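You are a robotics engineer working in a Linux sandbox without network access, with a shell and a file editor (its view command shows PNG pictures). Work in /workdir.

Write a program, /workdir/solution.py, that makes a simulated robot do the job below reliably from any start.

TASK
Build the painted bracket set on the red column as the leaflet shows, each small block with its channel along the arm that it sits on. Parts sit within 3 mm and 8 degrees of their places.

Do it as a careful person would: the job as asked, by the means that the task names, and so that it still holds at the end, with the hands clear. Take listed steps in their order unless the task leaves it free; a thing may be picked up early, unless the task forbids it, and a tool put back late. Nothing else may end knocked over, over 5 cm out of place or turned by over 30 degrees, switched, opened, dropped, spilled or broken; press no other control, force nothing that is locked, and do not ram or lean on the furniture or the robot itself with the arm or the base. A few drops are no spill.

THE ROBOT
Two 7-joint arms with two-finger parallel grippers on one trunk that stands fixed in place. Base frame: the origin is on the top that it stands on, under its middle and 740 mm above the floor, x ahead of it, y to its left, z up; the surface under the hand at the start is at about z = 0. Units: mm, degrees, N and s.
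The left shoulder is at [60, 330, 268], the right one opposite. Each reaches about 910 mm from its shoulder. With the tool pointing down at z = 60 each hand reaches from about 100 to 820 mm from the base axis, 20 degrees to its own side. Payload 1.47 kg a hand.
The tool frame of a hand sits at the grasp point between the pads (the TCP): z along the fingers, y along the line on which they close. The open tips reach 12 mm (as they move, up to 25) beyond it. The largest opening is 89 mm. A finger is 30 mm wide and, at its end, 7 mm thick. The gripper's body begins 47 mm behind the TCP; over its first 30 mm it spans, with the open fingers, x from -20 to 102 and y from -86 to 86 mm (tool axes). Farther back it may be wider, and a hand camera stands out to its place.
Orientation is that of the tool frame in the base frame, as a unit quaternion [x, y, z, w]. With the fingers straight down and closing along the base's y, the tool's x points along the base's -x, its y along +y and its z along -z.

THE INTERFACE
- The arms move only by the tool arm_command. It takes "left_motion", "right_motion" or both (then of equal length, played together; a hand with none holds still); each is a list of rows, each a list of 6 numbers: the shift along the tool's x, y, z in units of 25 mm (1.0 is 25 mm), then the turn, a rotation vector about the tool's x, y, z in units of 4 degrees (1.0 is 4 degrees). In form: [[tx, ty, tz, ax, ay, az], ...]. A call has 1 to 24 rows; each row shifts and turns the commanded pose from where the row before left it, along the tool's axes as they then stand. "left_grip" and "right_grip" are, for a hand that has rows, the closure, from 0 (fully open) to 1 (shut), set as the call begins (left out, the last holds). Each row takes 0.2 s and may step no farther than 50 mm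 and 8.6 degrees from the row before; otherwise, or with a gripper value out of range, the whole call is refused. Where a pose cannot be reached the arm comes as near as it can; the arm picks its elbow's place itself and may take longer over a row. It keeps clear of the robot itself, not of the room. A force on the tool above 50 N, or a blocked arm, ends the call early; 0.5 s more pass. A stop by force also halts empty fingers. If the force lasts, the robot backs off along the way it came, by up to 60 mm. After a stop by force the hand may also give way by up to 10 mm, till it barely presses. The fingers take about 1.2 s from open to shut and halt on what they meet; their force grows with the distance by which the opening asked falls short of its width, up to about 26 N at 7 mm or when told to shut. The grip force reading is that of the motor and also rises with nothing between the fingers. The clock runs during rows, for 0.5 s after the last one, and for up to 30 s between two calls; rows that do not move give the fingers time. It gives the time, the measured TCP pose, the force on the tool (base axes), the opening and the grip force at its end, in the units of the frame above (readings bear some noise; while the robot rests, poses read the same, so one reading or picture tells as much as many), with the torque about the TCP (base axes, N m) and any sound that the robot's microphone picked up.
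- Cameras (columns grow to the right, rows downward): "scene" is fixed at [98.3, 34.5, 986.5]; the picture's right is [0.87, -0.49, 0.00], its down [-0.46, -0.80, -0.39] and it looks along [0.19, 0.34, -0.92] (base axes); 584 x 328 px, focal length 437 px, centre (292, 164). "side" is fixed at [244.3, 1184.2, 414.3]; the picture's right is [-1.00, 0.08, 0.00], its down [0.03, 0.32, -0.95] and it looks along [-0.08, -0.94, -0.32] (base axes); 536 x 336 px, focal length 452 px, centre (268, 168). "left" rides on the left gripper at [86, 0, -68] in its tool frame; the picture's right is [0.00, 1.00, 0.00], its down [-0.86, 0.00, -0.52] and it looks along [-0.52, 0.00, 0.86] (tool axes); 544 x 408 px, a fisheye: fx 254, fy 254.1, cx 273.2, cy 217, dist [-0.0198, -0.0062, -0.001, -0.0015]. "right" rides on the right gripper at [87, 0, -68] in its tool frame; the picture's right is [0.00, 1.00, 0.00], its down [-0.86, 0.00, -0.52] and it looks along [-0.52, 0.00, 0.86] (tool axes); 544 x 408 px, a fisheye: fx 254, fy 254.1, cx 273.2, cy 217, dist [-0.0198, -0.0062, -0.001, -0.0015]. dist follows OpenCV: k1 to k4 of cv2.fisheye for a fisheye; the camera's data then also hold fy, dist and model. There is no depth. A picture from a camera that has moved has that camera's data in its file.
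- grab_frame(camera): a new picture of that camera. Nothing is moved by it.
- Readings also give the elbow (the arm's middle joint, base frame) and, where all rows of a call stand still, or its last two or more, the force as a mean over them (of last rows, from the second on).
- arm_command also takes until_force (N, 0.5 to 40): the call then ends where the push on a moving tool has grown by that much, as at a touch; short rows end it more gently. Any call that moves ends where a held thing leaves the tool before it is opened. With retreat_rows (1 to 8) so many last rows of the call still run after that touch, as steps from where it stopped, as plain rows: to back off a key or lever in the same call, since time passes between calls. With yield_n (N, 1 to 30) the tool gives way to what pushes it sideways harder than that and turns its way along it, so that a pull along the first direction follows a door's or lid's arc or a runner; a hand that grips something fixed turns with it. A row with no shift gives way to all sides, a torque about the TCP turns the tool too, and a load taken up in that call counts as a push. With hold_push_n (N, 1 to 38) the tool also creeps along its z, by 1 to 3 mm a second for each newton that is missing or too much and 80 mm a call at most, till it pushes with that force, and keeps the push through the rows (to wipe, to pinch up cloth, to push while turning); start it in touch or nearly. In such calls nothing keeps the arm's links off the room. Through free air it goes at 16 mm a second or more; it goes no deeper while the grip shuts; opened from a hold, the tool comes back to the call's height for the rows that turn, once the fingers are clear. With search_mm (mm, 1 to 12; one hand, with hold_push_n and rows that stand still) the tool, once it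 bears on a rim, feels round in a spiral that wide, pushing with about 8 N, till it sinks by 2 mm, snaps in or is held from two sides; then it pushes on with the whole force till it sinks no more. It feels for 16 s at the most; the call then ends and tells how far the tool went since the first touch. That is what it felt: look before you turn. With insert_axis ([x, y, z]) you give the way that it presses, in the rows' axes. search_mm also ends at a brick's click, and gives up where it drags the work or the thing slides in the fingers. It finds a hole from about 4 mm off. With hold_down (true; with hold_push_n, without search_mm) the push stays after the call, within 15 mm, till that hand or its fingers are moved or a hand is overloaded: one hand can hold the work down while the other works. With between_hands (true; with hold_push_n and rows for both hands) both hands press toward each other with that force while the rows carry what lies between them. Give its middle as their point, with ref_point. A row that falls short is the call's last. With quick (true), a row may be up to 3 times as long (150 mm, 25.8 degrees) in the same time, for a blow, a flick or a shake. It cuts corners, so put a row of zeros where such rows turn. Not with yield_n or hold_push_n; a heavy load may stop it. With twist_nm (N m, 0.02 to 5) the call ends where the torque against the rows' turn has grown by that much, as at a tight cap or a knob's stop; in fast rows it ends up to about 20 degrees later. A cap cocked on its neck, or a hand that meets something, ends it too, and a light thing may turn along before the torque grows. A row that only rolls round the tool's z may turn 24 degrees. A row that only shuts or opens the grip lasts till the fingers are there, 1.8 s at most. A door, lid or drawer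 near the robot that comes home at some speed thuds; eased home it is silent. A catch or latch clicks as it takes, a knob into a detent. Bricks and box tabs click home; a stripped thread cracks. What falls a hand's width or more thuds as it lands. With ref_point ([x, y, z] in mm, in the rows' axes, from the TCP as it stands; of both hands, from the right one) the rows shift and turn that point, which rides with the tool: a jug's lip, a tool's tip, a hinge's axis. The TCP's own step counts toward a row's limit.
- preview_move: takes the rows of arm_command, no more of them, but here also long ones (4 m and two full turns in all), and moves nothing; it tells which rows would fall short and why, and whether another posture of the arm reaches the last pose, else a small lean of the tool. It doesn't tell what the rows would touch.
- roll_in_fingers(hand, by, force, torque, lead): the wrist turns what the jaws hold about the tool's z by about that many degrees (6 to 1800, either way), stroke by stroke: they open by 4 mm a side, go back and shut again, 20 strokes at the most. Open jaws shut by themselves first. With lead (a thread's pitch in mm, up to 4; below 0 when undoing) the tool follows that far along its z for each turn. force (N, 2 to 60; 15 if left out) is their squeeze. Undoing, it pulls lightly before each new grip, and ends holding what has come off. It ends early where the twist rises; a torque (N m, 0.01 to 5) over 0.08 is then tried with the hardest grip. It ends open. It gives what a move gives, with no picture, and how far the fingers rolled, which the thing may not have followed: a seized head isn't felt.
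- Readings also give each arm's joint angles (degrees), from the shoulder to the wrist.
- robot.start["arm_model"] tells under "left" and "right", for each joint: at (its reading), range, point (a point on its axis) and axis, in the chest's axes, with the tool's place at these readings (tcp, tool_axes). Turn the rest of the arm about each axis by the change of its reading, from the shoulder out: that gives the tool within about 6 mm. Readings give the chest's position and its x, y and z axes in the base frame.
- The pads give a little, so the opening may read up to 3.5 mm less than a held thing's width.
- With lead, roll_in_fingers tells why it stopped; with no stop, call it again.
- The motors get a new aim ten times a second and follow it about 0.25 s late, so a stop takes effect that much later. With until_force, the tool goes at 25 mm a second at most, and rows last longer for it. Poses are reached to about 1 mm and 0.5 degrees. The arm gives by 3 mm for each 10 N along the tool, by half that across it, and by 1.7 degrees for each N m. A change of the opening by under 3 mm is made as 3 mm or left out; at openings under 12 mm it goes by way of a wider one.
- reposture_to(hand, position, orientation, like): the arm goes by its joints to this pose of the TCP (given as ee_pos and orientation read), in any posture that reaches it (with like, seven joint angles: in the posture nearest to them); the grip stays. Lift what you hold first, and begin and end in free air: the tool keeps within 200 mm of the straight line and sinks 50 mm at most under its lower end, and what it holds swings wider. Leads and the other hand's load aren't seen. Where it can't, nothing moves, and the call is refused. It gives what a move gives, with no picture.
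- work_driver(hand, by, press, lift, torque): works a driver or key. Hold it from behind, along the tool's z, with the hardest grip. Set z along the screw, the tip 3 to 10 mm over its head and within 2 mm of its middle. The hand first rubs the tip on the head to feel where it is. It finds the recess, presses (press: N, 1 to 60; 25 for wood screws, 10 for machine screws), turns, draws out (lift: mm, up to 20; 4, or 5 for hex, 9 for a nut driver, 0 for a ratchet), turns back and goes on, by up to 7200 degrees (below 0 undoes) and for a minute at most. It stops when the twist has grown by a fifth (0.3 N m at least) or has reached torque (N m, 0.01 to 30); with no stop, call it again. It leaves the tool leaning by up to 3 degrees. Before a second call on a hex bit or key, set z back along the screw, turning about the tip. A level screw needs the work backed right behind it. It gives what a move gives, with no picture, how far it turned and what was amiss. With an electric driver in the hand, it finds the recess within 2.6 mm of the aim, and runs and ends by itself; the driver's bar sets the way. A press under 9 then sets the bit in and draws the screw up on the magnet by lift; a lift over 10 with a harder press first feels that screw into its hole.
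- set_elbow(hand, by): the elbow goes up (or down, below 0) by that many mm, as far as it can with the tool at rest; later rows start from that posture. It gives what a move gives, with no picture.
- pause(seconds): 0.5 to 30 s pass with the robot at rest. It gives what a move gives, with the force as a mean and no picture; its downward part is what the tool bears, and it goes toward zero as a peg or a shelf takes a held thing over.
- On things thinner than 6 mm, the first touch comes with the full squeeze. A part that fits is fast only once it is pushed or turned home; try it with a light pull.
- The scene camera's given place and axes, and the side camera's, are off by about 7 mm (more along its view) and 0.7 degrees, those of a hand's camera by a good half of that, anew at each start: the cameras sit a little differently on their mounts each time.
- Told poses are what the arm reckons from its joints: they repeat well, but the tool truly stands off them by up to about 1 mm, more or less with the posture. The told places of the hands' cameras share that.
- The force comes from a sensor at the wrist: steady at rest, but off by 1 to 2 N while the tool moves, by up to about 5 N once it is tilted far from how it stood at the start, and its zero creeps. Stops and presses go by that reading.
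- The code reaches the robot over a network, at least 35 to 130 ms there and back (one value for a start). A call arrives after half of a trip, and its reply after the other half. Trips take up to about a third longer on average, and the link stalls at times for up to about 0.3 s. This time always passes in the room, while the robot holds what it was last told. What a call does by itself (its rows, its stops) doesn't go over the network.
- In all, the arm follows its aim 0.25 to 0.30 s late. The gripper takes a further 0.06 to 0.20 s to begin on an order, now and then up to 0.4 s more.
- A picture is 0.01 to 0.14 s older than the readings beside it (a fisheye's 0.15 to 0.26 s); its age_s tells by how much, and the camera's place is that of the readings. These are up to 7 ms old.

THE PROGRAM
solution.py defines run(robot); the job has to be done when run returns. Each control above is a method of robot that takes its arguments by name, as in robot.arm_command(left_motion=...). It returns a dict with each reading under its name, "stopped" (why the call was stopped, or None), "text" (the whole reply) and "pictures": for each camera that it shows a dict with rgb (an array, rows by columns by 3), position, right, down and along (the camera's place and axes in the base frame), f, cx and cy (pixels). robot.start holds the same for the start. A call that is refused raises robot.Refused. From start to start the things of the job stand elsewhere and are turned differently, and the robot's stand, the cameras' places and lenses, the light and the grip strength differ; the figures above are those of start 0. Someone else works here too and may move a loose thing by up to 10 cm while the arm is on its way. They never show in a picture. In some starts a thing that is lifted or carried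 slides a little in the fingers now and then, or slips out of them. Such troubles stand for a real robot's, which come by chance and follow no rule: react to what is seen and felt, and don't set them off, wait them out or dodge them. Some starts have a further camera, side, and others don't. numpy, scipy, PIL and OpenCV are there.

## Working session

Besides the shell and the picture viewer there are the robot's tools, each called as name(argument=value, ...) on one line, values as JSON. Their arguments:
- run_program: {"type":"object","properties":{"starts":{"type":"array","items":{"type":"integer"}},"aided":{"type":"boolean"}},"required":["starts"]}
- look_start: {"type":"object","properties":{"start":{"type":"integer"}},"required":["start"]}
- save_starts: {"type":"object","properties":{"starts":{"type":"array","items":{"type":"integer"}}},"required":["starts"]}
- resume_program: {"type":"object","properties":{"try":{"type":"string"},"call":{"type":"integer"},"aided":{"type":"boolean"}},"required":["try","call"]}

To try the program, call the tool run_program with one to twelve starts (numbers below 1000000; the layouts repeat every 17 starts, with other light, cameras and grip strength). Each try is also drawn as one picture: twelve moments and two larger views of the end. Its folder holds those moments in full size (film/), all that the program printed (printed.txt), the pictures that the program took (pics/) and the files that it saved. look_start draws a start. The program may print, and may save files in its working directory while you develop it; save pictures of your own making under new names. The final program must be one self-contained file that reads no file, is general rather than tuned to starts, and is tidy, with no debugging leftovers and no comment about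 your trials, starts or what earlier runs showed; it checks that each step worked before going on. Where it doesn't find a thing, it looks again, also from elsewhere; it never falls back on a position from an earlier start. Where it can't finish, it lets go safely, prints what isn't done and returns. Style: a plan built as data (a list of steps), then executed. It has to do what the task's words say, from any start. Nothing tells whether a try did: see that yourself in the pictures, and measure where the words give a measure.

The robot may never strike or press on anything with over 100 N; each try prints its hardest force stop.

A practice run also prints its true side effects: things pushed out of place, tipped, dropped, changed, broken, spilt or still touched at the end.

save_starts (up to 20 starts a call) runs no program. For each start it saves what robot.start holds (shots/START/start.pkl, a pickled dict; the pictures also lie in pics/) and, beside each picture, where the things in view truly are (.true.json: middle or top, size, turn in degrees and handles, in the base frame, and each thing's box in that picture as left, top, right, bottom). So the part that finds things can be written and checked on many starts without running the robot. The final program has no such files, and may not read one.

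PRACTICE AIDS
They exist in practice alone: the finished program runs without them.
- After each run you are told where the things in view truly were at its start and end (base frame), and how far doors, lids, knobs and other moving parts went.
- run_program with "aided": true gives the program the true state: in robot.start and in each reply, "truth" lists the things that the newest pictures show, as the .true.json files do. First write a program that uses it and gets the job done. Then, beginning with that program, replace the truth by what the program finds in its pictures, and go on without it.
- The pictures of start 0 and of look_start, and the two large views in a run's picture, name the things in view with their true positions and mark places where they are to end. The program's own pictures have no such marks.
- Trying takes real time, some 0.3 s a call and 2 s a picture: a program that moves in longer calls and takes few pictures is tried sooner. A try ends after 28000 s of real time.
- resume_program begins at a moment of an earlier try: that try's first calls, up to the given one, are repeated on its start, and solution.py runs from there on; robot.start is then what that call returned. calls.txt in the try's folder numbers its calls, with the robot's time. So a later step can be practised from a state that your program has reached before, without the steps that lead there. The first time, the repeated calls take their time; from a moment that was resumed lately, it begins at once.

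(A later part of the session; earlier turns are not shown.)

```bash
cd /workdir; wc src/*.py dev/*.py dev/*.sh; cat src/a_shapes.py src/a_z_plan.py
```

```text
   271   1462  10834 src/a_shapes.py
    31    270   1927 src/a_z_plan.py
   200   1274  10453 src/b_vision.py
   241   1643  13007 src/b_vision2.py
   192   1060   9259 src/c_arm.py
   219   1409  11499 src/d_scene.py
   413   2253  21134 src/e_job.py
    21     93   1141 dev/acc.py
     6     10    306 dev/an8.py
    30     94   1432 dev/ba0.py
    68    212   3503 dev/ba1.py
     9     53    829 dev/calls.py
    17     55    952 dev/ev1.py
    68    245   4749 dev/exp1.py
    69    286   5461 dev/exp2.py
    40    125   2211 dev/exp3.py
    26     58   1342 dev/exp4.py
    26     78   1531 dev/exp5.py
    16     47   1127 dev/exp6.py
   113    317   6710 dev/fit0.py
     2     64    548 dev/goals.py
    32    155   1874 dev/holds.py
    13     36    633 dev/kin0.py
    42    181   2373 dev/kin1.py
    17     90   1006 dev/lay.py
     7     12    304 dev/m17.py
    14     54    891 dev/moved.py
    46    181   3016 dev/plan.py
    11     22    642 dev/rect.py
    61    214   3948 dev/shapefit.py
    17     85   1220 dev/slides.py
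    48    222   2942 dev/spy.py
    51    248   3465 dev/t.py
    54    164   2845 dev/xlib.py
     5     43    257 dev/build.sh
     3     30    181 dev/n.sh
  2499  12845 135552 total
"""Builds the painted bracket set on the red column, part by part as the leaflet shows.

Parts are found by colour, located by fitting their edges in the hand cameras' pictures, and
set in place by feel. Lengths are in mm, angles in degrees, forces in N; poses are 4x4 matrices.
"""
import itertools
import math
from collections import Counter, namedtuple
from contextlib import contextmanager, suppress
from functools import cached_property, lru_cache

import cv2
import numpy as np
from scipy import ndimage
from scipy.spatial import ConvexHull
from scipy.spatial.distance import cdist
from scipy.spatial.transform import Rotation


# ---------------------------------------------------------------- poses

def shift(x=0.0, y=0.0, z=0.0):
    pose = np.eye(4)
    pose[:3, 3] = x, y, z
    return pose


def turn(x=0.0, y=0.0, z=0.0):
    """The pose of a turn by the rotation vector (x, y, z)."""
    pose = np.eye(4)
    pose[:3, :3] = cv2.Rodrigues(np.radians([float(x), float(y), float(z)]))[0]
    return pose


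def inverse(pose):
    out = np.eye(4)
    out[:3, :3] = pose[:3, :3].T
    out[:3, 3] = -pose[:3, 3] @ pose[:3, :3]
    return out


def place(pose, points):
    return np.asarray(points, float) @ pose[:3, :3].T + pose[:3, 3]


def rotation_of(pose):
    return Rotation.from_matrix(pose[:3, :3]).as_rotvec(degrees=True)


def yaw_of(pose):
    return math.degrees(math.atan2(pose[1, 0] - pose[0, 1], pose[0, 0] + pose[1, 1]))


def lean_of(pose):
    return math.degrees(math.acos(np.clip(pose[2, 2], -1, 1)))


def wrap(angle, period=360.0):
    return (angle + period / 2) % period - period / 2


def norm(vectors):
    return np.linalg.norm(vectors, axis=-1)


def nudged(pose, step):
    """The pose shifted by step[:3] and turned about its origin by step[3:], in its parent's axes."""
    out = turn(*step[3:]) @ pose
    out[:3, 3] = pose[:3, 3] + step[:3]
    return out


def difference(pose, origin):
    """The step that nudges origin onto pose."""
    return np.r_[pose[:3, 3] - origin[:3, 3], rotation_of(pose @ inverse(origin))]


def raised(pose, height):
    return shift(z=height) @ pose


def backed(pose, distance):
    return pose @ shift(z=-distance)


FINGERS_DOWN = np.diag([-1.0, 1.0, -1.0, 1.0])


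# ---------------------------------------------------------------- shapes

def box(xs, ys, zs):
    return np.array(list(itertools.product(xs, ys, zs)), float)


def taper(low, high, z0, z1, x=0.0, sides=4):
    """A regular frustum with the half widths low at z0 and high at z1."""
    angles = (np.arange(sides) + 0.5) * 2 * np.pi / sides
    ring = np.c_[np.cos(angles), np.sin(angles)] / np.cos(np.pi / sides)
    return np.r_[np.c_[ring * low + (x, 0), [z0] * sides], np.c_[ring * high + (x, 0), [z1] * sides]]


class Solid:
    """A union of convex pieces, each given by its corners."""

    def __init__(self, pieces):
        self.pieces = pieces
        self.faces = []
        for corners in pieces:
            planes = ConvexHull(corners).equations
            self.faces.append(planes[np.unique(planes.round(4), axis=0, return_index=True)[1]])
        self.corners = np.vstack(pieces)
        self.low, self.high = self.corners.min(0), self.corners.max(0)
        self.middle = (self.low + self.high) / 2
        self.radius = norm(self.corners - self.middle).max()

    def distance(self, points):
        """A lower bound of each point's distance from the solid; below 0 inside."""
        return np.min([(points @ f[:, :3].T + f[:, 3]).max(-1) for f in self.faces], axis=0)

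    def hides(self, eye, points):
        rays = eye - points
        length = norm(rays)
        rays = rays / length[:, None]
        hidden = np.zeros(len(points), bool)
        near = np.flatnonzero(norm(np.cross(self.middle - points, rays)) < self.radius)
        for faces in self.faces if len(near) else ():
            slope = rays[near] @ faces[:, :3].T + 1e-12
            reach = -(points[near] @ faces[:, :3].T + faces[:, 3] + 0.02) / slope
            enter = np.where(slope < 0, reach, 0).max(1).clip(0)
            leave = np.minimum(np.where(slope > 0, reach, np.inf).min(1), length[near])
            hidden[near] |= leave > enter + 0.05
        return hidden


class Shape(Solid):
    """A solid with sample points along its true edges; turned by `period` it looks the same."""

    def __init__(self, name, colour, period, pieces, smooth=()):
        super().__init__([*pieces, *smooth])
        self.name, self.colour, self.period = name, colour, period
        points, tangents = [], []
        for corners, faces in zip(pieces, self.faces):
            on = np.abs(corners @ faces[:, :3].T + faces[:, 3]) < 1e-3
            for i, j in itertools.combinations(range(len(corners)), 2):
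                if (on[i] & on[j]).sum() >= 2:
                    edge = corners[j] - corners[i]
                    count = max(1, round(norm(edge) / 2))
                    points += [corners[i] + edge * (k + 0.5) / count for k in range(count)]
                    tangents += [edge / norm(edge)] * count
        points, tangents = np.array(points), np.array(tangents)
        first = np.cross(tangents, (0.31, 0.53, 0.79))
        first /= norm(first)[:, None]
        angles = (np.arange(48)[:, None] + 0.37) * np.pi / 24
        ring = first[:, None] * np.cos(angles) + np.cross(tangents, first)[:, None] * np.sin(angles)
        filled = (self.distance(points[:, None] + 0.05 * ring) < 0).mean(1)
        sharp = (np.abs(filled - 0.5) > 0.09) & (filled < 0.9)
        self.points, self.tangents = points[sharp], tangents[sharp]


def block_shape(name, period, half, height, ears, boss=()):
    """A gold block: a flared foot, a slab and, beside the channels, ears over the given spans."""
    fifth = height / 5
    return Shape(name, 'gold', period, [
        taper(0.73 * half, 0.81 * half, 0, fifth), taper(0.81 * half, half, fifth, 2 * fifth),
        taper(half, half, 2 * fifth, 3 * fifth), *boss, *(box(xs, ys, (3 * fifth, height)) for xs, ys in ears)])


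def arm_shape(name, colour, peg, foot):
    """Green arms have their notch on top, blue ones below; long ones stand on a foot."""
    end, top = peg + 14, foot + 26
    notch = [(9.4, top)] if colour == 'blue' else [(10.9, top), (9.4, top - 1.5)]
    outline = [(9.4, foot), (end - 27, foot), (end - 15, foot + 2), (end - 7, foot + 6),
               (end - 2, foot + 11.5), (end, foot + 17), (end, top), *notch]
    stand = [(9.4, 0), (32, 0), (35, 5), (35, foot), (9.4, foot)]
    web = (foot + 13, top) if colour == 'blue' else (0 if foot else 5, foot + 13)
    pieces = [box((-9.4, 9.4), (-9, 9), web)]
    for side in (-1, 1):
        for profile in [outline, stand] if foot else [outline]:
            pieces.append(np.array([(side * x, y, z) for x, z in profile for y in (-9, 9)], float))
        pieces.append(taper(3.5, 3.5, top, top + 6.5, side * peg))
    return Shape(name, colour, 180, pieces)


def column_shape():
    tenon = np.r_[taper(7, 7, 125.2, 135.2), taper(5.8, 5.8, 135.2, 137.3)[4:]]
    return Shape('column', 'red', 90, [taper(64.8, 64.8, 2, 35.2), tenon, taper(24, 22, 116, 125.2, sides=32)],
                 smooth=[taper(24, 24, 35.2, 116, sides=32), taper(36, 36, 35.2, 45, sides=16)])


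COLUMN = column_shape()
CAP = block_shape('cap block', 90, 27.9, 35, itertools.product([(9.4, 27.9), (-9.4, -27.9)], repeat=2),
                  [taper(8, 8, 21, 25.7)])
BLOCK = block_shape('small block', 180, 14.95, 21, [((-14.95, 14.95), (9.4 * s, 14.95 * s)) for s in (-1, 1)])
SHORT_GREEN = arm_shape('short green arm', 'green', 50, 0)
SHORT_BLUE = arm_shape('short blue arm', 'blue', 50, 0)
LONG_GREEN = arm_shape('long green arm', 'green', 90, 12.5)
LONG_BLUE = arm_shape('long blue arm', 'blue', 90, 12.5)


def finger_reach(opening):
    """How far the tips reach beyond the TCP: the fingers swing on 55 mm links."""
    return math.sqrt(55 ** 2 - (opening / 2 - 9) ** 2) - 30


def gripper_pieces(opening):
    """Fingers, knuckles, body and camera, in the tool's frame."""
    tip, half = finger_reach(opening), opening / 2
    pieces = []
    for side in (-1, 1):
        pieces.append(np.r_[box((-15.5, 15.5), (side * half, side * (half + 7.5)), (tip,)),
                            box((-15.5, 15.5), (side * half, side * (half + 15)), (tip - 42,))])
    for side in (-1, 1):
        pieces.append(np.r_[box((-19, 19), (side * half, side * (half + 25)), (tip - 36,)),
                            box((-19, 19), (side * half, side * (half + 42)), (tip - 62, tip - 85))])
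    return pieces + [box((-38, 38), (-56, 56), (-150, -60))]


def beads(radius, count, *corners):
    """Balls (x, y, z, radius) along a line through the corners, count to each stretch."""
    corners = np.array(corners, float)
    share = np.arange(count)[:, None] / count
    middles = np.vstack([a + share * (b - a) for a, b in zip(corners, corners[1:])] + [corners[-1]])
    return np.c_[middles, np.full(len(middles), radius)]


@lru_cache
def gripper_balls(opening):
    """Balls that fill the fingers, and balls that fill the rest of the gripper, in the tool's frame."""
    tip, half = finger_reach(opening), opening / 2
    fingers, body = [], [beads(40, 2, (0, -16, -100), (0, 16, -100)), beads(40, 1, (0, 0, -130), (0, 0, -150)),
                         beads(20, 1, (86, 0, -70), (86, 0, -78)), beads(12, 3, (75, 0, -98), (40, 0, -135)),
                         beads(20, 1, (-34, 0, -100), (-34, 0, -125))]
    for side in (-1, 1):
        for x in (-11, -4, 4, 11):
            fingers.append(beads(4, 3, (x, side * (half + 3.5), tip - 4), (x, side * (half + 7), tip - 24)))
        for x in (-6, 6):
            fingers.append(beads(10, 1, (x, side * (half + 9), tip - 34), (x, side * (half + 16), tip - 46)))
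        body.append(beads(20, 2, (0, side * (half + 20), tip - 68), (0, side * 32, -85)))
    return np.vstack(fingers), np.vstack(body)


def carried(pose, balls):
    return np.c_[place(pose, balls[:, :3]), balls[:, 3]]


def gap_between(first, second):
    return (cdist(first[:, :3], second[:, :3]) - first[:, 3:] - second[:, 3]).min()


POST = np.r_[beads(45, 2, (0, 0, 10), (0, 0, 70)), beads(30, 1, (35, 0, 105), (0, 0, 105)),
             beads(32, 20, (0, 0, 110), (-300, 0, 710))]


class Part:
    """A thing with its pose in the base frame or, while a hand holds it, in that tool's frame."""

    def __init__(self, shape, pose, holder=None):
        self.shape, self.pose, self.holder = shape, pose, holder

    @property
    def middle(self):
        return place(self.pose, self.shape.middle)

    @property
    def foot(self):
        return place(self.pose, self.shape.corners)[:, 2].min()

    @property
    def standing(self):
        """Whether it stands upright on the table."""
        return self.holder is None and lean_of(self.pose) < 4 and abs(self.pose[2, 3]) < 3


# ---------------------------------------------------------------- the plan

# A fitting: from how high over its seat a part may meet its guides, the lowest height at which
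# it can be caught on them, and how hard it may be pushed without tipping what is built.
Fitting = namedtuple('Fitting', 'rim ledge push')
ON_PEG = Fitting(7, 5.2, 1.6)

# A step: which part, its place in the column's frame, and the parts that guide it there.
Step = namedtuple('Step', 'name shape place guides fitting')
ACROSS = turn(z=90)
PLAN = [
    Step('cap block', CAP, shift(z=125.2), ['column'], Fitting(12, 9, 5)),
    Step('short green arm', SHORT_GREEN, shift(z=146.2), ['cap block'], Fitting(14, 5.2, 3)),
    Step('short blue arm', SHORT_BLUE, ACROSS @ shift(z=146.2), ['cap block', 'short green arm'], Fitting(26, 10, 3)),
    Step('lower block 1', BLOCK, shift(50, 0, 172.2), ['short green arm'], ON_PEG),
    Step('lower block 2', BLOCK, shift(-50, 0, 172.2), ['short green arm'], ON_PEG),
    Step('lower block 3', BLOCK, ACROSS @ shift(50, 0, 172.2), ['short blue arm'], ON_PEG),
    Step('lower block 4', BLOCK, ACROSS @ shift(-50, 0, 172.2), ['short blue arm'], ON_PEG),
    Step('long green arm', LONG_GREEN, shift(z=172.2), ['lower block 1', 'lower block 2'], Fitting(9, 8, 3)),
    Step('long blue arm', LONG_BLUE, ACROSS @ shift(z=172.2), ['lower block 3', 'lower block 4', 'long green arm'],
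         Fitting(38, 8, 3)),
    Step('upper block 1', BLOCK, shift(90, 0, 210.7), ['long green arm'], ON_PEG),
    Step('upper block 2', BLOCK, shift(-90, 0, 210.7), ['long green arm'], ON_PEG),
    Step('upper block 3', BLOCK, ACROSS @ shift(90, 0, 210.7), ['long blue arm'], ON_PEG),
    Step('upper block 4', BLOCK, ACROSS @ shift(-90, 0, 210.7), ['long blue arm'], ON_PEG),
]
PLACES = {'column': np.eye(4), **{step.name: step.place for step in PLAN}}
KIT = (CAP, LONG_GREEN, LONG_BLUE, SHORT_GREEN, SHORT_BLUE, BLOCK)
TRIES = 10
```

```bash
cd /workdir; cat src/b_vision.py src/b_vision2.py
```

```text
# ---------------------------------------------------------------- pictures and edge fitting

class View:
    """One picture with its camera. A hand camera's mount error is taken from its arm."""

    def __init__(self, picture, arm=None):
        self.data, self.arm = picture, arm
        self.rgb = picture['rgb'].astype(np.float32)
        self.told = np.eye(4)
        self.told[:3] = np.array([picture[key] for key in ('right', 'down', 'along', 'position')]).T
        self.told[:3, :3] = Rotation.from_matrix(self.told[:3, :3]).as_matrix()
        self.focal = np.array([picture['f'], picture.get('fy', picture['f'])])
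        self.centre = np.array([picture['cx'], picture['cy']]) - 0.5
        self.dist = picture.get('dist')
        self.jitter = np.zeros(6)
        if arm:
            self.tool = arm.pose
            self.gripper = Solid(gripper_pieces(arm.opening))

    @property
    def pose(self):
        error = self.jitter + (self.arm.mount if self.arm else 0)
        return self.told @ nudged(np.eye(4), error)

    @cached_property
    def masks(self):
        return paint_masks(self.rgb)

    def bend(self, angle):
        return angle * (1 + sum(k * angle ** (2 * i + 2) for i, k in enumerate(self.dist)))

    def pixels(self, local):
        """Where points in the camera's frame appear."""
        if self.dist is None:
            return self.centre + self.focal * local[..., :2] / np.maximum(local[..., 2:], 1e-3)
        radius = norm(local[..., :2]) + 1e-9
        angle = np.minimum(np.arctan2(radius, local[..., 2]), 1.5)
        return self.centre + self.focal * local[..., :2] * (self.bend(angle) / radius)[..., None]

    def project(self, points):
        return self.pixels(place(inverse(self.pose), points))

    def ground(self, pixels, height):
        """The points at that height that appear at these pixels."""
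        flat = (np.asarray(pixels, float) - self.centre) / self.focal
        depth = np.ones(flat.shape[:-1])
        if self.dist is not None:
            radius = angle = norm(flat) + 1e-9
            for _ in range(6):
                angle = angle + radius - self.bend(angle)
            depth = radius / np.tan(angle)
        pose = self.pose
        rays = np.concatenate([flat, depth[..., None]], -1) @ pose[:3, :3].T
        return pose[:3, 3] + rays * ((height - pose[2, 3]) / np.minimum(rays[..., 2:], -1e-3))

    def covers(self, pixels, margin=5):
        size = np.array(self.rgb.shape[1::-1])
        inside = ((pixels > margin) & (pixels < size - margin)).all(-1)
        if self.arm:
            inside &= norm(pixels - size / 2) < size[0] / 2 - 10 - margin
            inside &= pixels[..., 1] < 0.86 * size[1] - margin
        return inside

    def pose_of(self, part):
        """The part's pose in the base frame when the picture was taken."""
        return self.tool @ part.pose if part.holder else part.pose

    def shows(self, points, others=()):
        """Which points lie in the picture and are hidden by neither the gripper nor the others."""
        eye = self.pose[:3, 3]
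        seen = self.covers(self.project(points))
        solids = [(other.shape, self.pose_of(other)) for other in others]
        for solid, pose in solids + ([(self.gripper, self.tool)] if self.arm else []):
            back = inverse(pose)
            seen[seen] = ~solid.hides(place(back, eye), place(back, points[seen]))
        return seen


class Trace:
    """The edge samples of one part that one picture shows, and where the picture has them."""

    def __init__(self, view, part, others):
        self.view, self.part = view, part
        shape, pose = part.shape, view.pose_of(part)
        seen = view.shows(place(pose, shape.points), [part, *(o for o in others if o is not part)])
        self.points, self.tangents = shape.points[seen], shape.tangents[seen]
        self.weight = np.ones(len(self.points))
        side = place(inverse(pose), view.pose[:3, 3])[1]
        if shape.colour in ('green', 'blue') and abs(side) > 12:
            lined = (self.points[:, 1] * np.sign(side) > 8.9) & (np.abs(self.points[:, 0]) > 12)
            self.weight[lined] = 0.15

    def search(self, reach):
        """Looks across each edge, as far as reach pixels, for the nearest clear step in colour."""
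        view, pose = self.view, self.view.pose_of(self.part)
        at = view.project(place(pose, self.points))
        along = view.project(place(pose, self.points + self.tangents)) - at
        spacing = 2 * norm(along) + 1e-9
        along *= 2 / spacing[:, None]
        self.normals = np.c_[-along[:, 1], along[:, 0]]
        step = 0.25 if reach < 4 else 0.5
        span = round(0.75 / step) if reach < 4 else 2
        offsets = np.arange(-reach - 1.5, reach + 1.51, step)
        grid = (at[:, None, None] + self.normals[:, None, None] * offsets[:, None, None]
                + along[:, None, None] * np.array([-1.0, 0, 1])[:, None])
        grid = grid.reshape(len(at), -1, 2).astype(np.float32)
        colours = cv2.remap(view.rgb, grid[..., 0], grid[..., 1], cv2.INTER_CUBIC)
        colours = colours.reshape(len(at), len(offsets), 3, 3).mean(2)
        change = colours[:, 2 * span:] - colours[:, :-2 * span]
        if self.part.shape is not COLUMN:
            change = change - 0.6 * change.mean(-1, keepdims=True)
        strength, offsets = norm(change), offsets[span + 1:-span - 1]
        middle = strength[:, 1:-1]
        peaks = (middle > strength[:, :-2]) & (middle >= strength[:, 2:])
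        score = peaks * np.sqrt(middle) * np.exp(-(offsets / reach) ** 2)
        best, rows = score.argmax(1), np.arange(len(at))
        before, peak, after = (strength[rows, best + i] for i in range(3))
        self.offsets = offsets[best] + (step / 2 * (before - after) / (before - 2 * peak + after - 1e-9)).clip(-step, step)
        self.found = at + self.normals * self.offsets[:, None]
        gain = np.sqrt(90 / (colours.mean((1, 2)) + 15)).clip(1, 1.6)
        self.clear = np.clip((gain * peak - 2.5) / 8, 0, 1) * peaks.any(1)
        self.share = self.weight * np.minimum(spacing / 3, 1)
        if reach < 2.5:
            gaps = at[None] - at[:, None]
            across = np.abs(np.einsum('ijk,ik->ij', gaps, self.normals))
            crowded = ((across > 0.5) & (across < 2.2) & (norm(gaps) < 2.8)).any(1)
            self.share = self.share * np.where(crowded, 0.15, 1)

    def equations(self, pivot):
        """The misfit of each sample, and its slopes for a step of the part and of the camera."""
        view, camera = self.view, self.view.pose
        points = place(view.pose_of(self.part), self.points)
        local = place(inverse(camera), points)
        at = view.pixels(local)
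        slope = np.stack([((view.pixels(local + 0.01 * axis) - at) * self.normals).sum(1) / 0.01
                          for axis in np.eye(3)], 1)
        parent = inverse(view.tool) @ camera if self.part.holder else camera
        outer = slope @ parent[:3, :3].T
        lever = place(self.part.pose, self.points) - pivot
        return (((at - self.found) * self.normals).sum(1),
                np.c_[outer, np.radians(np.cross(lever, outer))],
                -np.c_[slope, np.radians(np.cross(local, slope))])


COARSE = (6, 4, 3, 2, 1.5, 1.5)


def fit(groups, views, others=(), reaches=COARSE, calibrate=False):
    """Moves each group of parts, as one body, onto its edges in the views.

    groups holds (parts, how far they may be off: 3 lengths and 3 angles). With calibrate the
    cameras' mounts are fitted too. Returns each group's share of edges that the pictures confirm.
    """
    parts = [part for members, _ in groups for part in members]
    blockers = parts + [other for other in others if other not in parts]
    arms = list({view.arm: None for view in views}) if calibrate else []
    loose = list(views) if calibrate else []
    doubts = ([doubt for _, doubt in groups] + [(4, 4, 4, 0.5, 0.5, 0.5)] * len(arms)
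              + [(0.3, 0.3, 0.3, 0.04, 0.04, 0.04)] * len(loose))
    stiffness = 1 / np.ravel(doubts).astype(float) ** 2
    starts = [members[0].pose for members, _ in groups]
    slot = {item: 6 * i for i, item in enumerate([*range(len(groups)), *arms, *loose])}
    traces = []
    for count, reach in enumerate(reaches):
        if count % 2 == 0:
            traces = [(i, Trace(view, part, blockers)) for i, (members, _) in enumerate(groups)
                      for part in members for view in views]
            traces = [(i, trace) for i, trace in traces if len(trace.points) > 4]
        for _, trace in traces:
            trace.search(reach)
        for softness in (reach / 2, reach / 3.5):
            state = np.concatenate([difference(members[0].pose, start) for (members, _), start in zip(groups, starts)]
                                   + [arm.mount for arm in arms] + [view.jitter for view in loose])
            matrix, gradient = np.diag(stiffness), stiffness * state
            for i, trace in traces:
                misfit, of_part, of_camera = trace.equations(groups[i][0][0].pose[:3, 3])
                items = [i, trace.view.arm, trace.view] if calibrate else [i]
                index = np.concatenate([slot[item] + np.arange(6) for item in items])
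                slopes = np.c_[of_part, of_camera, of_camera][:, :len(index)]
                weight = trace.clear * trace.share / (1 + (misfit / softness) ** 2) ** 2 / softness ** 2 / 2
                matrix[np.ix_(index, index)] += slopes.T @ (slopes * weight[:, None])
                gradient[index] += slopes.T @ (weight * misfit)
            steps = -np.linalg.solve(matrix, gradient).reshape(-1, 6)
            for (members, _), step in zip(groups, steps):
                pivot = members[0].pose[:3, 3]
                change = shift(*pivot + step[:3]) @ turn(*step[3:]) @ shift(*-pivot)
                for part in members:
                    part.pose = change @ part.pose
            for arm in arms:
                arm.mount = arm.mount + steps[slot[arm] // 6]
            for view in loose:
                view.jitter = view.jitter + steps[slot[view] // 6]
    agreed, expected = np.zeros((len(groups), 2)), np.full((len(groups), 2), 1.0)
    for i, trace in traces:
        shares = trace.share[:, None] * (1 - trace.tangents[:, :2] ** 2)
        agreed[i] += shares[(trace.clear > 0.2) & (np.abs(trace.offsets) < 0.8)].sum(0)
        expected[i] += shares.sum(0)
    return np.sqrt((agreed / expected).prod(1))


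# ---------------------------------------------------------------- finding things

HUES = {'gold': (36, 9, 0.4), 'green': (147, 25, 0.22), 'blue': (221, 16, 0.3), 'red': (4, 11, 0.35)}
Spot = namedtuple('Spot', 'middle yaw')
SURE = 0.5
TABLE = (300, 100)


def paint_masks(rgb):
    """Where a picture shows each paint, where anything grey, and where a wide, bare, grey surface."""
    smooth = cv2.GaussianBlur(rgb, (0, 0), 0.7)
    _, saturation, value = cv2.split(cv2.cvtColor(smooth, cv2.COLOR_RGB2HSV))
    grey = np.median(smooth[(saturation < 0.3) & (value > 40)], axis=0)
    hue, saturation, value = cv2.split(cv2.cvtColor(smooth / grey, cv2.COLOR_RGB2HSV))
    masks = {colour: (np.abs(wrap(hue - middle)) < width) & (saturation > least) & (value > 0.22)
             for colour, (middle, width, least) in HUES.items()}
    masks['grey'] = (saturation < 0.2) & (value > 0.4)
    level = np.log(cv2.GaussianBlur(value, (0, 0), 1.0) + 0.1)
    plain = masks['grey'] & (np.hypot(*np.gradient(level)) < 0.025)
    wide = ndimage.distance_transform_edt(plain) > 3
    labels = ndimage.label(wide)[0]
    masks['bare'] = wide & (np.bincount(labels.ravel())[labels] > 9000)
    return masks


def sample(view, points, *masks):
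    """The masks of a view at these points; 0 where the picture does not cover them."""
    pixels = view.project(points).astype(np.float32)
    pixels[~view.covers(pixels, 0)] = -10
    return [cv2.remap(mask.astype(np.float32), pixels[..., 0], pixels[..., 1], cv2.INTER_LINEAR) for mask in masks]


def footprint(views, colour, height, middle, radius, cell):
    """A map, seen from above, of where the views agree on one paint at that height."""
    axis = np.arange(-radius, radius, cell)
    points = np.dstack([*np.meshgrid(axis + middle[0], axis + middle[1]), np.full((len(axis),) * 2, height)])
    votes, against, count = np.zeros((3, len(axis), len(axis)))
    for view in views:
        painted, grey = sample(view, points, view.masks[colour], view.masks['grey'])
        rays = view.pose[:3, 3] - points
        weight = (100 * rays[..., 2] / norm(rays) ** 2) ** 2
        votes, against, count = votes + weight * painted, against + weight * grey, count + painted
    agreed = ((votes > 2 * against) & (count > min(1.5, len(views) / 2 - 0.4))).astype(np.uint8)
    for operation in (cv2.MORPH_CLOSE, cv2.MORPH_OPEN):
        agreed = cv2.morphologyEx(agreed, operation, np.ones((3, 3)))
    return agreed, points


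def patches(agreed):
    """The connected patches of a map; one that narrows between two wide places is split there."""
    depth = ndimage.distance_transform_edt(agreed)
    labels, _ = ndimage.label(agreed)
    cores = depth > 0.5 * np.r_[np.inf, ndimage.maximum(depth, labels, range(1, labels.max() + 1))][labels]
    seeds, _ = ndimage.label(cores)
    split = seeds[tuple(ndimage.distance_transform_edt(seeds == 0, return_indices=True)[1])] * agreed
    whole = [np.nonzero(labels == label) for label in range(1, labels.max() + 1)]
    return whole + [np.nonzero(split == label) for cells in whole if len(np.unique(split[cells])) > 1
                    for label in np.unique(split[cells])]


def spots(views, shape, middle, radius):
    """The places near middle that have the paint and about the size of the shape."""
    size = shape.high - shape.low if shape is not COLUMN else (52, 48, 48)
    height = 100 if shape is COLUMN else 15
    agreed, points = footprint(views, shape.colour, height, middle, radius, 4.0 if shape is COLUMN else 2.0)
    found = []
    for cells in patches(agreed) if agreed.any() else ():
        centre, sides, yaw = cv2.minAreaRect(points[cells][:, :2].astype(np.float32))
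        length, width = max(sides), min(sides)
        if 0.75 * size[0] < length < size[0] + (60 if shape is COLUMN else 30) \
                and 0.6 * min(size) < width < max(size[1:]) + 25:
            found.append(Spot(np.array([*centre, 0]), yaw if sides[0] > sides[1] else yaw + 90))
    return found


def lying(shape, spot, yaw=0.0):
    """The pose of the shape standing at the spot, turned by yaw against it."""
    return shift(*spot.middle) @ turn(z=spot.yaw + yaw)


def nearest_views(views, point, count, others=()):
    """The views that show the point from nearest."""
    showing = [view for view in views if view.shows(point[None], others)[0]]
    return sorted(showing, key=lambda view: norm(view.pose[:3, 3] - point))[:count]


def best_fit(shape, poses, views, others, doubt, reaches):
    """Fits the shape from each of the poses. Returns the best agreement and its part."""
    best = (0.0, None)
    for pose, slide in itertools.product(poses, (0, -9, 9) if shape.colour in ('green', 'blue') else (0,)):
        part = Part(shape, pose @ shift(slide))
        agreement, = fit([([part], doubt)], views, others, reaches)
        if agreement > best[0]:
            best = max(best, (agreement * painted_share(part, views, others), part), key=lambda entry: entry[0])
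    return best


def recognise(shape, spot, views, others):
    """Tries the ways in which the shape can stand at the spot. Returns the best agreement and its part."""
    stride = {'gold': 30, 'red': 9}.get(shape.colour, 180)
    return best_fit(shape, [lying(shape, spot, yaw) for yaw in range(0, shape.period, stride)],
                    nearest_views(views, spot.middle + (0, 0, 15), 4), others,
                    (8, 8, 1, 0.2, 0.2, 15), (8, 6, 4, 3, 2, 1.5))


def painted_share(part, views, others):
    """How much of the part's inside shows its paint, in the view that shows it best."""
    shape, shares = part.shape, [0.0]
    inner = np.array([corners.mean(0) * 0.6 + corner * 0.4 for corners in shape.pieces for corner in corners])
    inner = inner[(inner[:, 2] > 60) & (inner[:, 2] < 125)] if shape is COLUMN else inner
    for view in views:
        points = place(view.pose_of(part), inner)
        seen = view.shows(points, [other for other in others if other is not part])
        if seen.mean() > 0.3:
            shares.append(sample(view, points[seen][None], view.masks[shape.colour])[0].mean())
    return min(1.0, max(shares) / 0.8)


def overlap(first, second):
    inside = first.shape.distance(place(inverse(first.pose) @ second.pose, second.shape.points)) < -1
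    return inside.mean() > 0.05 or norm(first.middle - second.middle) < 14


def discover(shape, count, views, known, middle, radius):
    """Up to count parts of that shape that the views show standing near middle, besides the known ones."""
    places = [spot for spot in spots(views, shape, middle, radius)
              if not any(overlap(part, Part(shape, lying(shape, spot))) for part in known if part.shape is shape)]
    rated = [recognise(shape, spot, views, known) for spot in places]
    found = []
    for agreement, part in sorted(rated, key=lambda entry: -entry[0]):
        note('  rated', shape.name, agreement, part and part.middle, part and lean_of(part.pose))  #D
        if agreement > SURE and len(found) < count and not any(overlap(other, part) for other in known + found):
            found.append(part)
    return found


def silhouette(view, parts, margin=0):
    """The pixels that the parts cover in a view."""
    mask = np.zeros(view.rgb.shape[:2], np.uint8)
    for part in parts:
        for corners in part.shape.pieces:
            spread = (corners[:, None] + corners).reshape(-1, 3) / 2 if len(corners) < 30 else corners
            pixels = view.project(place(view.pose_of(part), spread))
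            cv2.fillConvexPoly(mask, cv2.convexHull(np.round(8 * pixels).astype(np.int32)), 1, shift=3)
    return cv2.dilate(mask, np.ones((2 * margin + 1,) * 2)) > 0


def stray_paint(view, colour, known):
    """Where a view shows a paint that none of the known parts accounts for."""
    return view.masks[colour] & ~silhouette(view, [part for part in known if part.shape.colour == colour], 2)


def clouds(views, shape, known, middle, radius, cell=6.0):
    """The lumps of space near middle in which the views agree on stray paint of that shape."""
    axis = np.arange(-radius, radius, cell)
    points = np.stack(np.meshgrid(axis + middle[0], axis + middle[1], np.arange(cell / 2, 270, cell)), -1)
    flat = points.reshape(len(axis), -1, 3)
    votes, against, count = np.zeros((3, *flat.shape[:2]))
    for view in views:
        stray = stray_paint(view, shape.colour, known)
        empty = ~ndimage.binary_dilation(stray) & ~silhouette(view, known, 2)
        painted, unpainted = sample(view, flat, stray, empty)
        weight = 100 / norm(flat - view.pose[:3, 3])
        votes, against, count = votes + weight * painted, against + weight * unpainted, count + painted
    labels, _ = ndimage.label(((votes > 3 * against) & (count > 1.6)).reshape(points.shape[:3]), np.ones((3, 3, 3)))
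    lumps = [points[window][labels[window] == i + 1] for i, window in enumerate(ndimage.find_objects(labels))]
    volume = np.prod(shape.high - shape.low) / cell ** 3
    return [lump for lump in lumps if 0.1 * volume < len(lump) < 8 * volume]


def attitudes(shape, heading):
    """Turns that sample all the ways the shape can lie; an arm's length stays along the heading."""
    if shape.colour != 'gold':
        along = turn(z=math.degrees(math.atan2(heading[1], heading[0]))) @ turn(y=-math.degrees(math.asin(heading[2])))
        return [along @ turn(x=roll) for roll in range(0, 360, 45)]
    leans = [turn(y=lean) @ turn(z=side) for lean in (50, 90, 135) for side in range(0, shape.period, 45)]
    return ([turn(z=yaw) @ lean for lean in leans for yaw in range(0, 360, 30)]
            + [turn(z=yaw) @ turn(y=lean) for lean in (0, 180) for yaw in range(0, shape.period, 30)])


def outline_match(part, views, others):
    """How well the part's outline and the stray paint round it cover each other."""
    common = either = 1e-9
    for view in views:
        stray = stray_paint(view, part.shape.colour, others) & silhouette(view, [part], 10)
        inside = silhouette(view, [part]) & ~silhouette(view, others, 2)
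        common, either = common + (stray & inside).sum(), either + (inside | stray & ~silhouette(view, [part], 1)).sum()
    return common / either


def any_pose(shape, middle, heading, views, others):
    """Fits the shape near middle, however it may lie. Returns the best agreement and its part."""
    views, rough = nearest_views(views, middle, 4, others) or nearest_views(views, middle, 4), []
    for attitude, slide in itertools.product(attitudes(shape, heading), (0,) if shape.colour == 'gold' else (0, -12, 12)):
        part = Part(shape, shift(*middle) @ attitude @ shift(slide, 0, -shape.middle[2]))
        part.pose = raised(part.pose, max(0, -part.foot))
        rough.append((fit([([part], (8, 8, 8, 15, 15, 15))], views[:3], others, (8, 5, 3, 2))[0], part))
    best = (0.0, None)
    for _, part in sorted(rough, key=lambda entry: -entry[0])[:15]:
        agreement, = fit([([part], (4, 4, 4, 8, 8, 8))], views, others, (4, 3, 2, 1.5, 1.5))
        if part.foot > -4:
            best = max(best, (math.sqrt(agreement * outline_match(part, views, others)), part), key=lambda entry: entry[0])
    return best


def calibrate(parts, views, reaches):
    """Fits the hand cameras' mounts together with parts that stand on the table."""
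    return fit([([part], (6, 6, 0.3, 0.05, 0.05, 10)) for part in parts], views, (), reaches, calibrate=True)


class Room:
    """How far each place over the table is from whatever no picture has looked through."""

    CELL = 10.0
    LOW, HIGH = np.array([-200.0, -800, 20]), np.array([800.0, 1000, 290])

    def __init__(self):
        axes = [np.arange(low, high + 1, self.CELL) for low, high in zip(self.LOW, self.HIGH)]
        self.points = np.stack(np.meshgrid(*axes, indexing='ij'), -1)
        self.free = np.zeros(self.points.shape[:3], bool)
        self.depth = np.maximum(self.points[..., 2] - self.HIGH[2], 0)

    def carve(self, views, parts, robot):
        """Frees what lies before bare table in a view, and the places of the parts and the robot."""
        flat = self.points.reshape(len(self.points), -1, 3)
        for view in views:
            self.free |= sample(view, flat, view.masks['bare'])[0].reshape(self.free.shape) > 0.5
        for part in parts:
            near = norm(self.points - part.middle) < part.shape.radius + 30
            self.free[near] |= part.shape.distance(place(inverse(part.pose), self.points[near])) < 30
        for *middle, radius in robot:
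            self.free |= norm(self.points - middle) < radius + 40
        standing = np.logical_and.accumulate(ndimage.binary_dilation(~self.free, np.ones((5, 5, 1))), axis=2)
        self.depth = ndimage.distance_transform_edt(self.free | ~standing, sampling=self.CELL) - self.CELL / 2

    def gap(self, balls):
        index = ((balls[:, :3] - self.LOW) / self.CELL).T
        above = np.maximum(balls[:, 2] - self.HIGH[2], 0)
        return (ndimage.map_coordinates(self.depth, index, order=1, mode='nearest') + above - balls[:, 3]).min()
```

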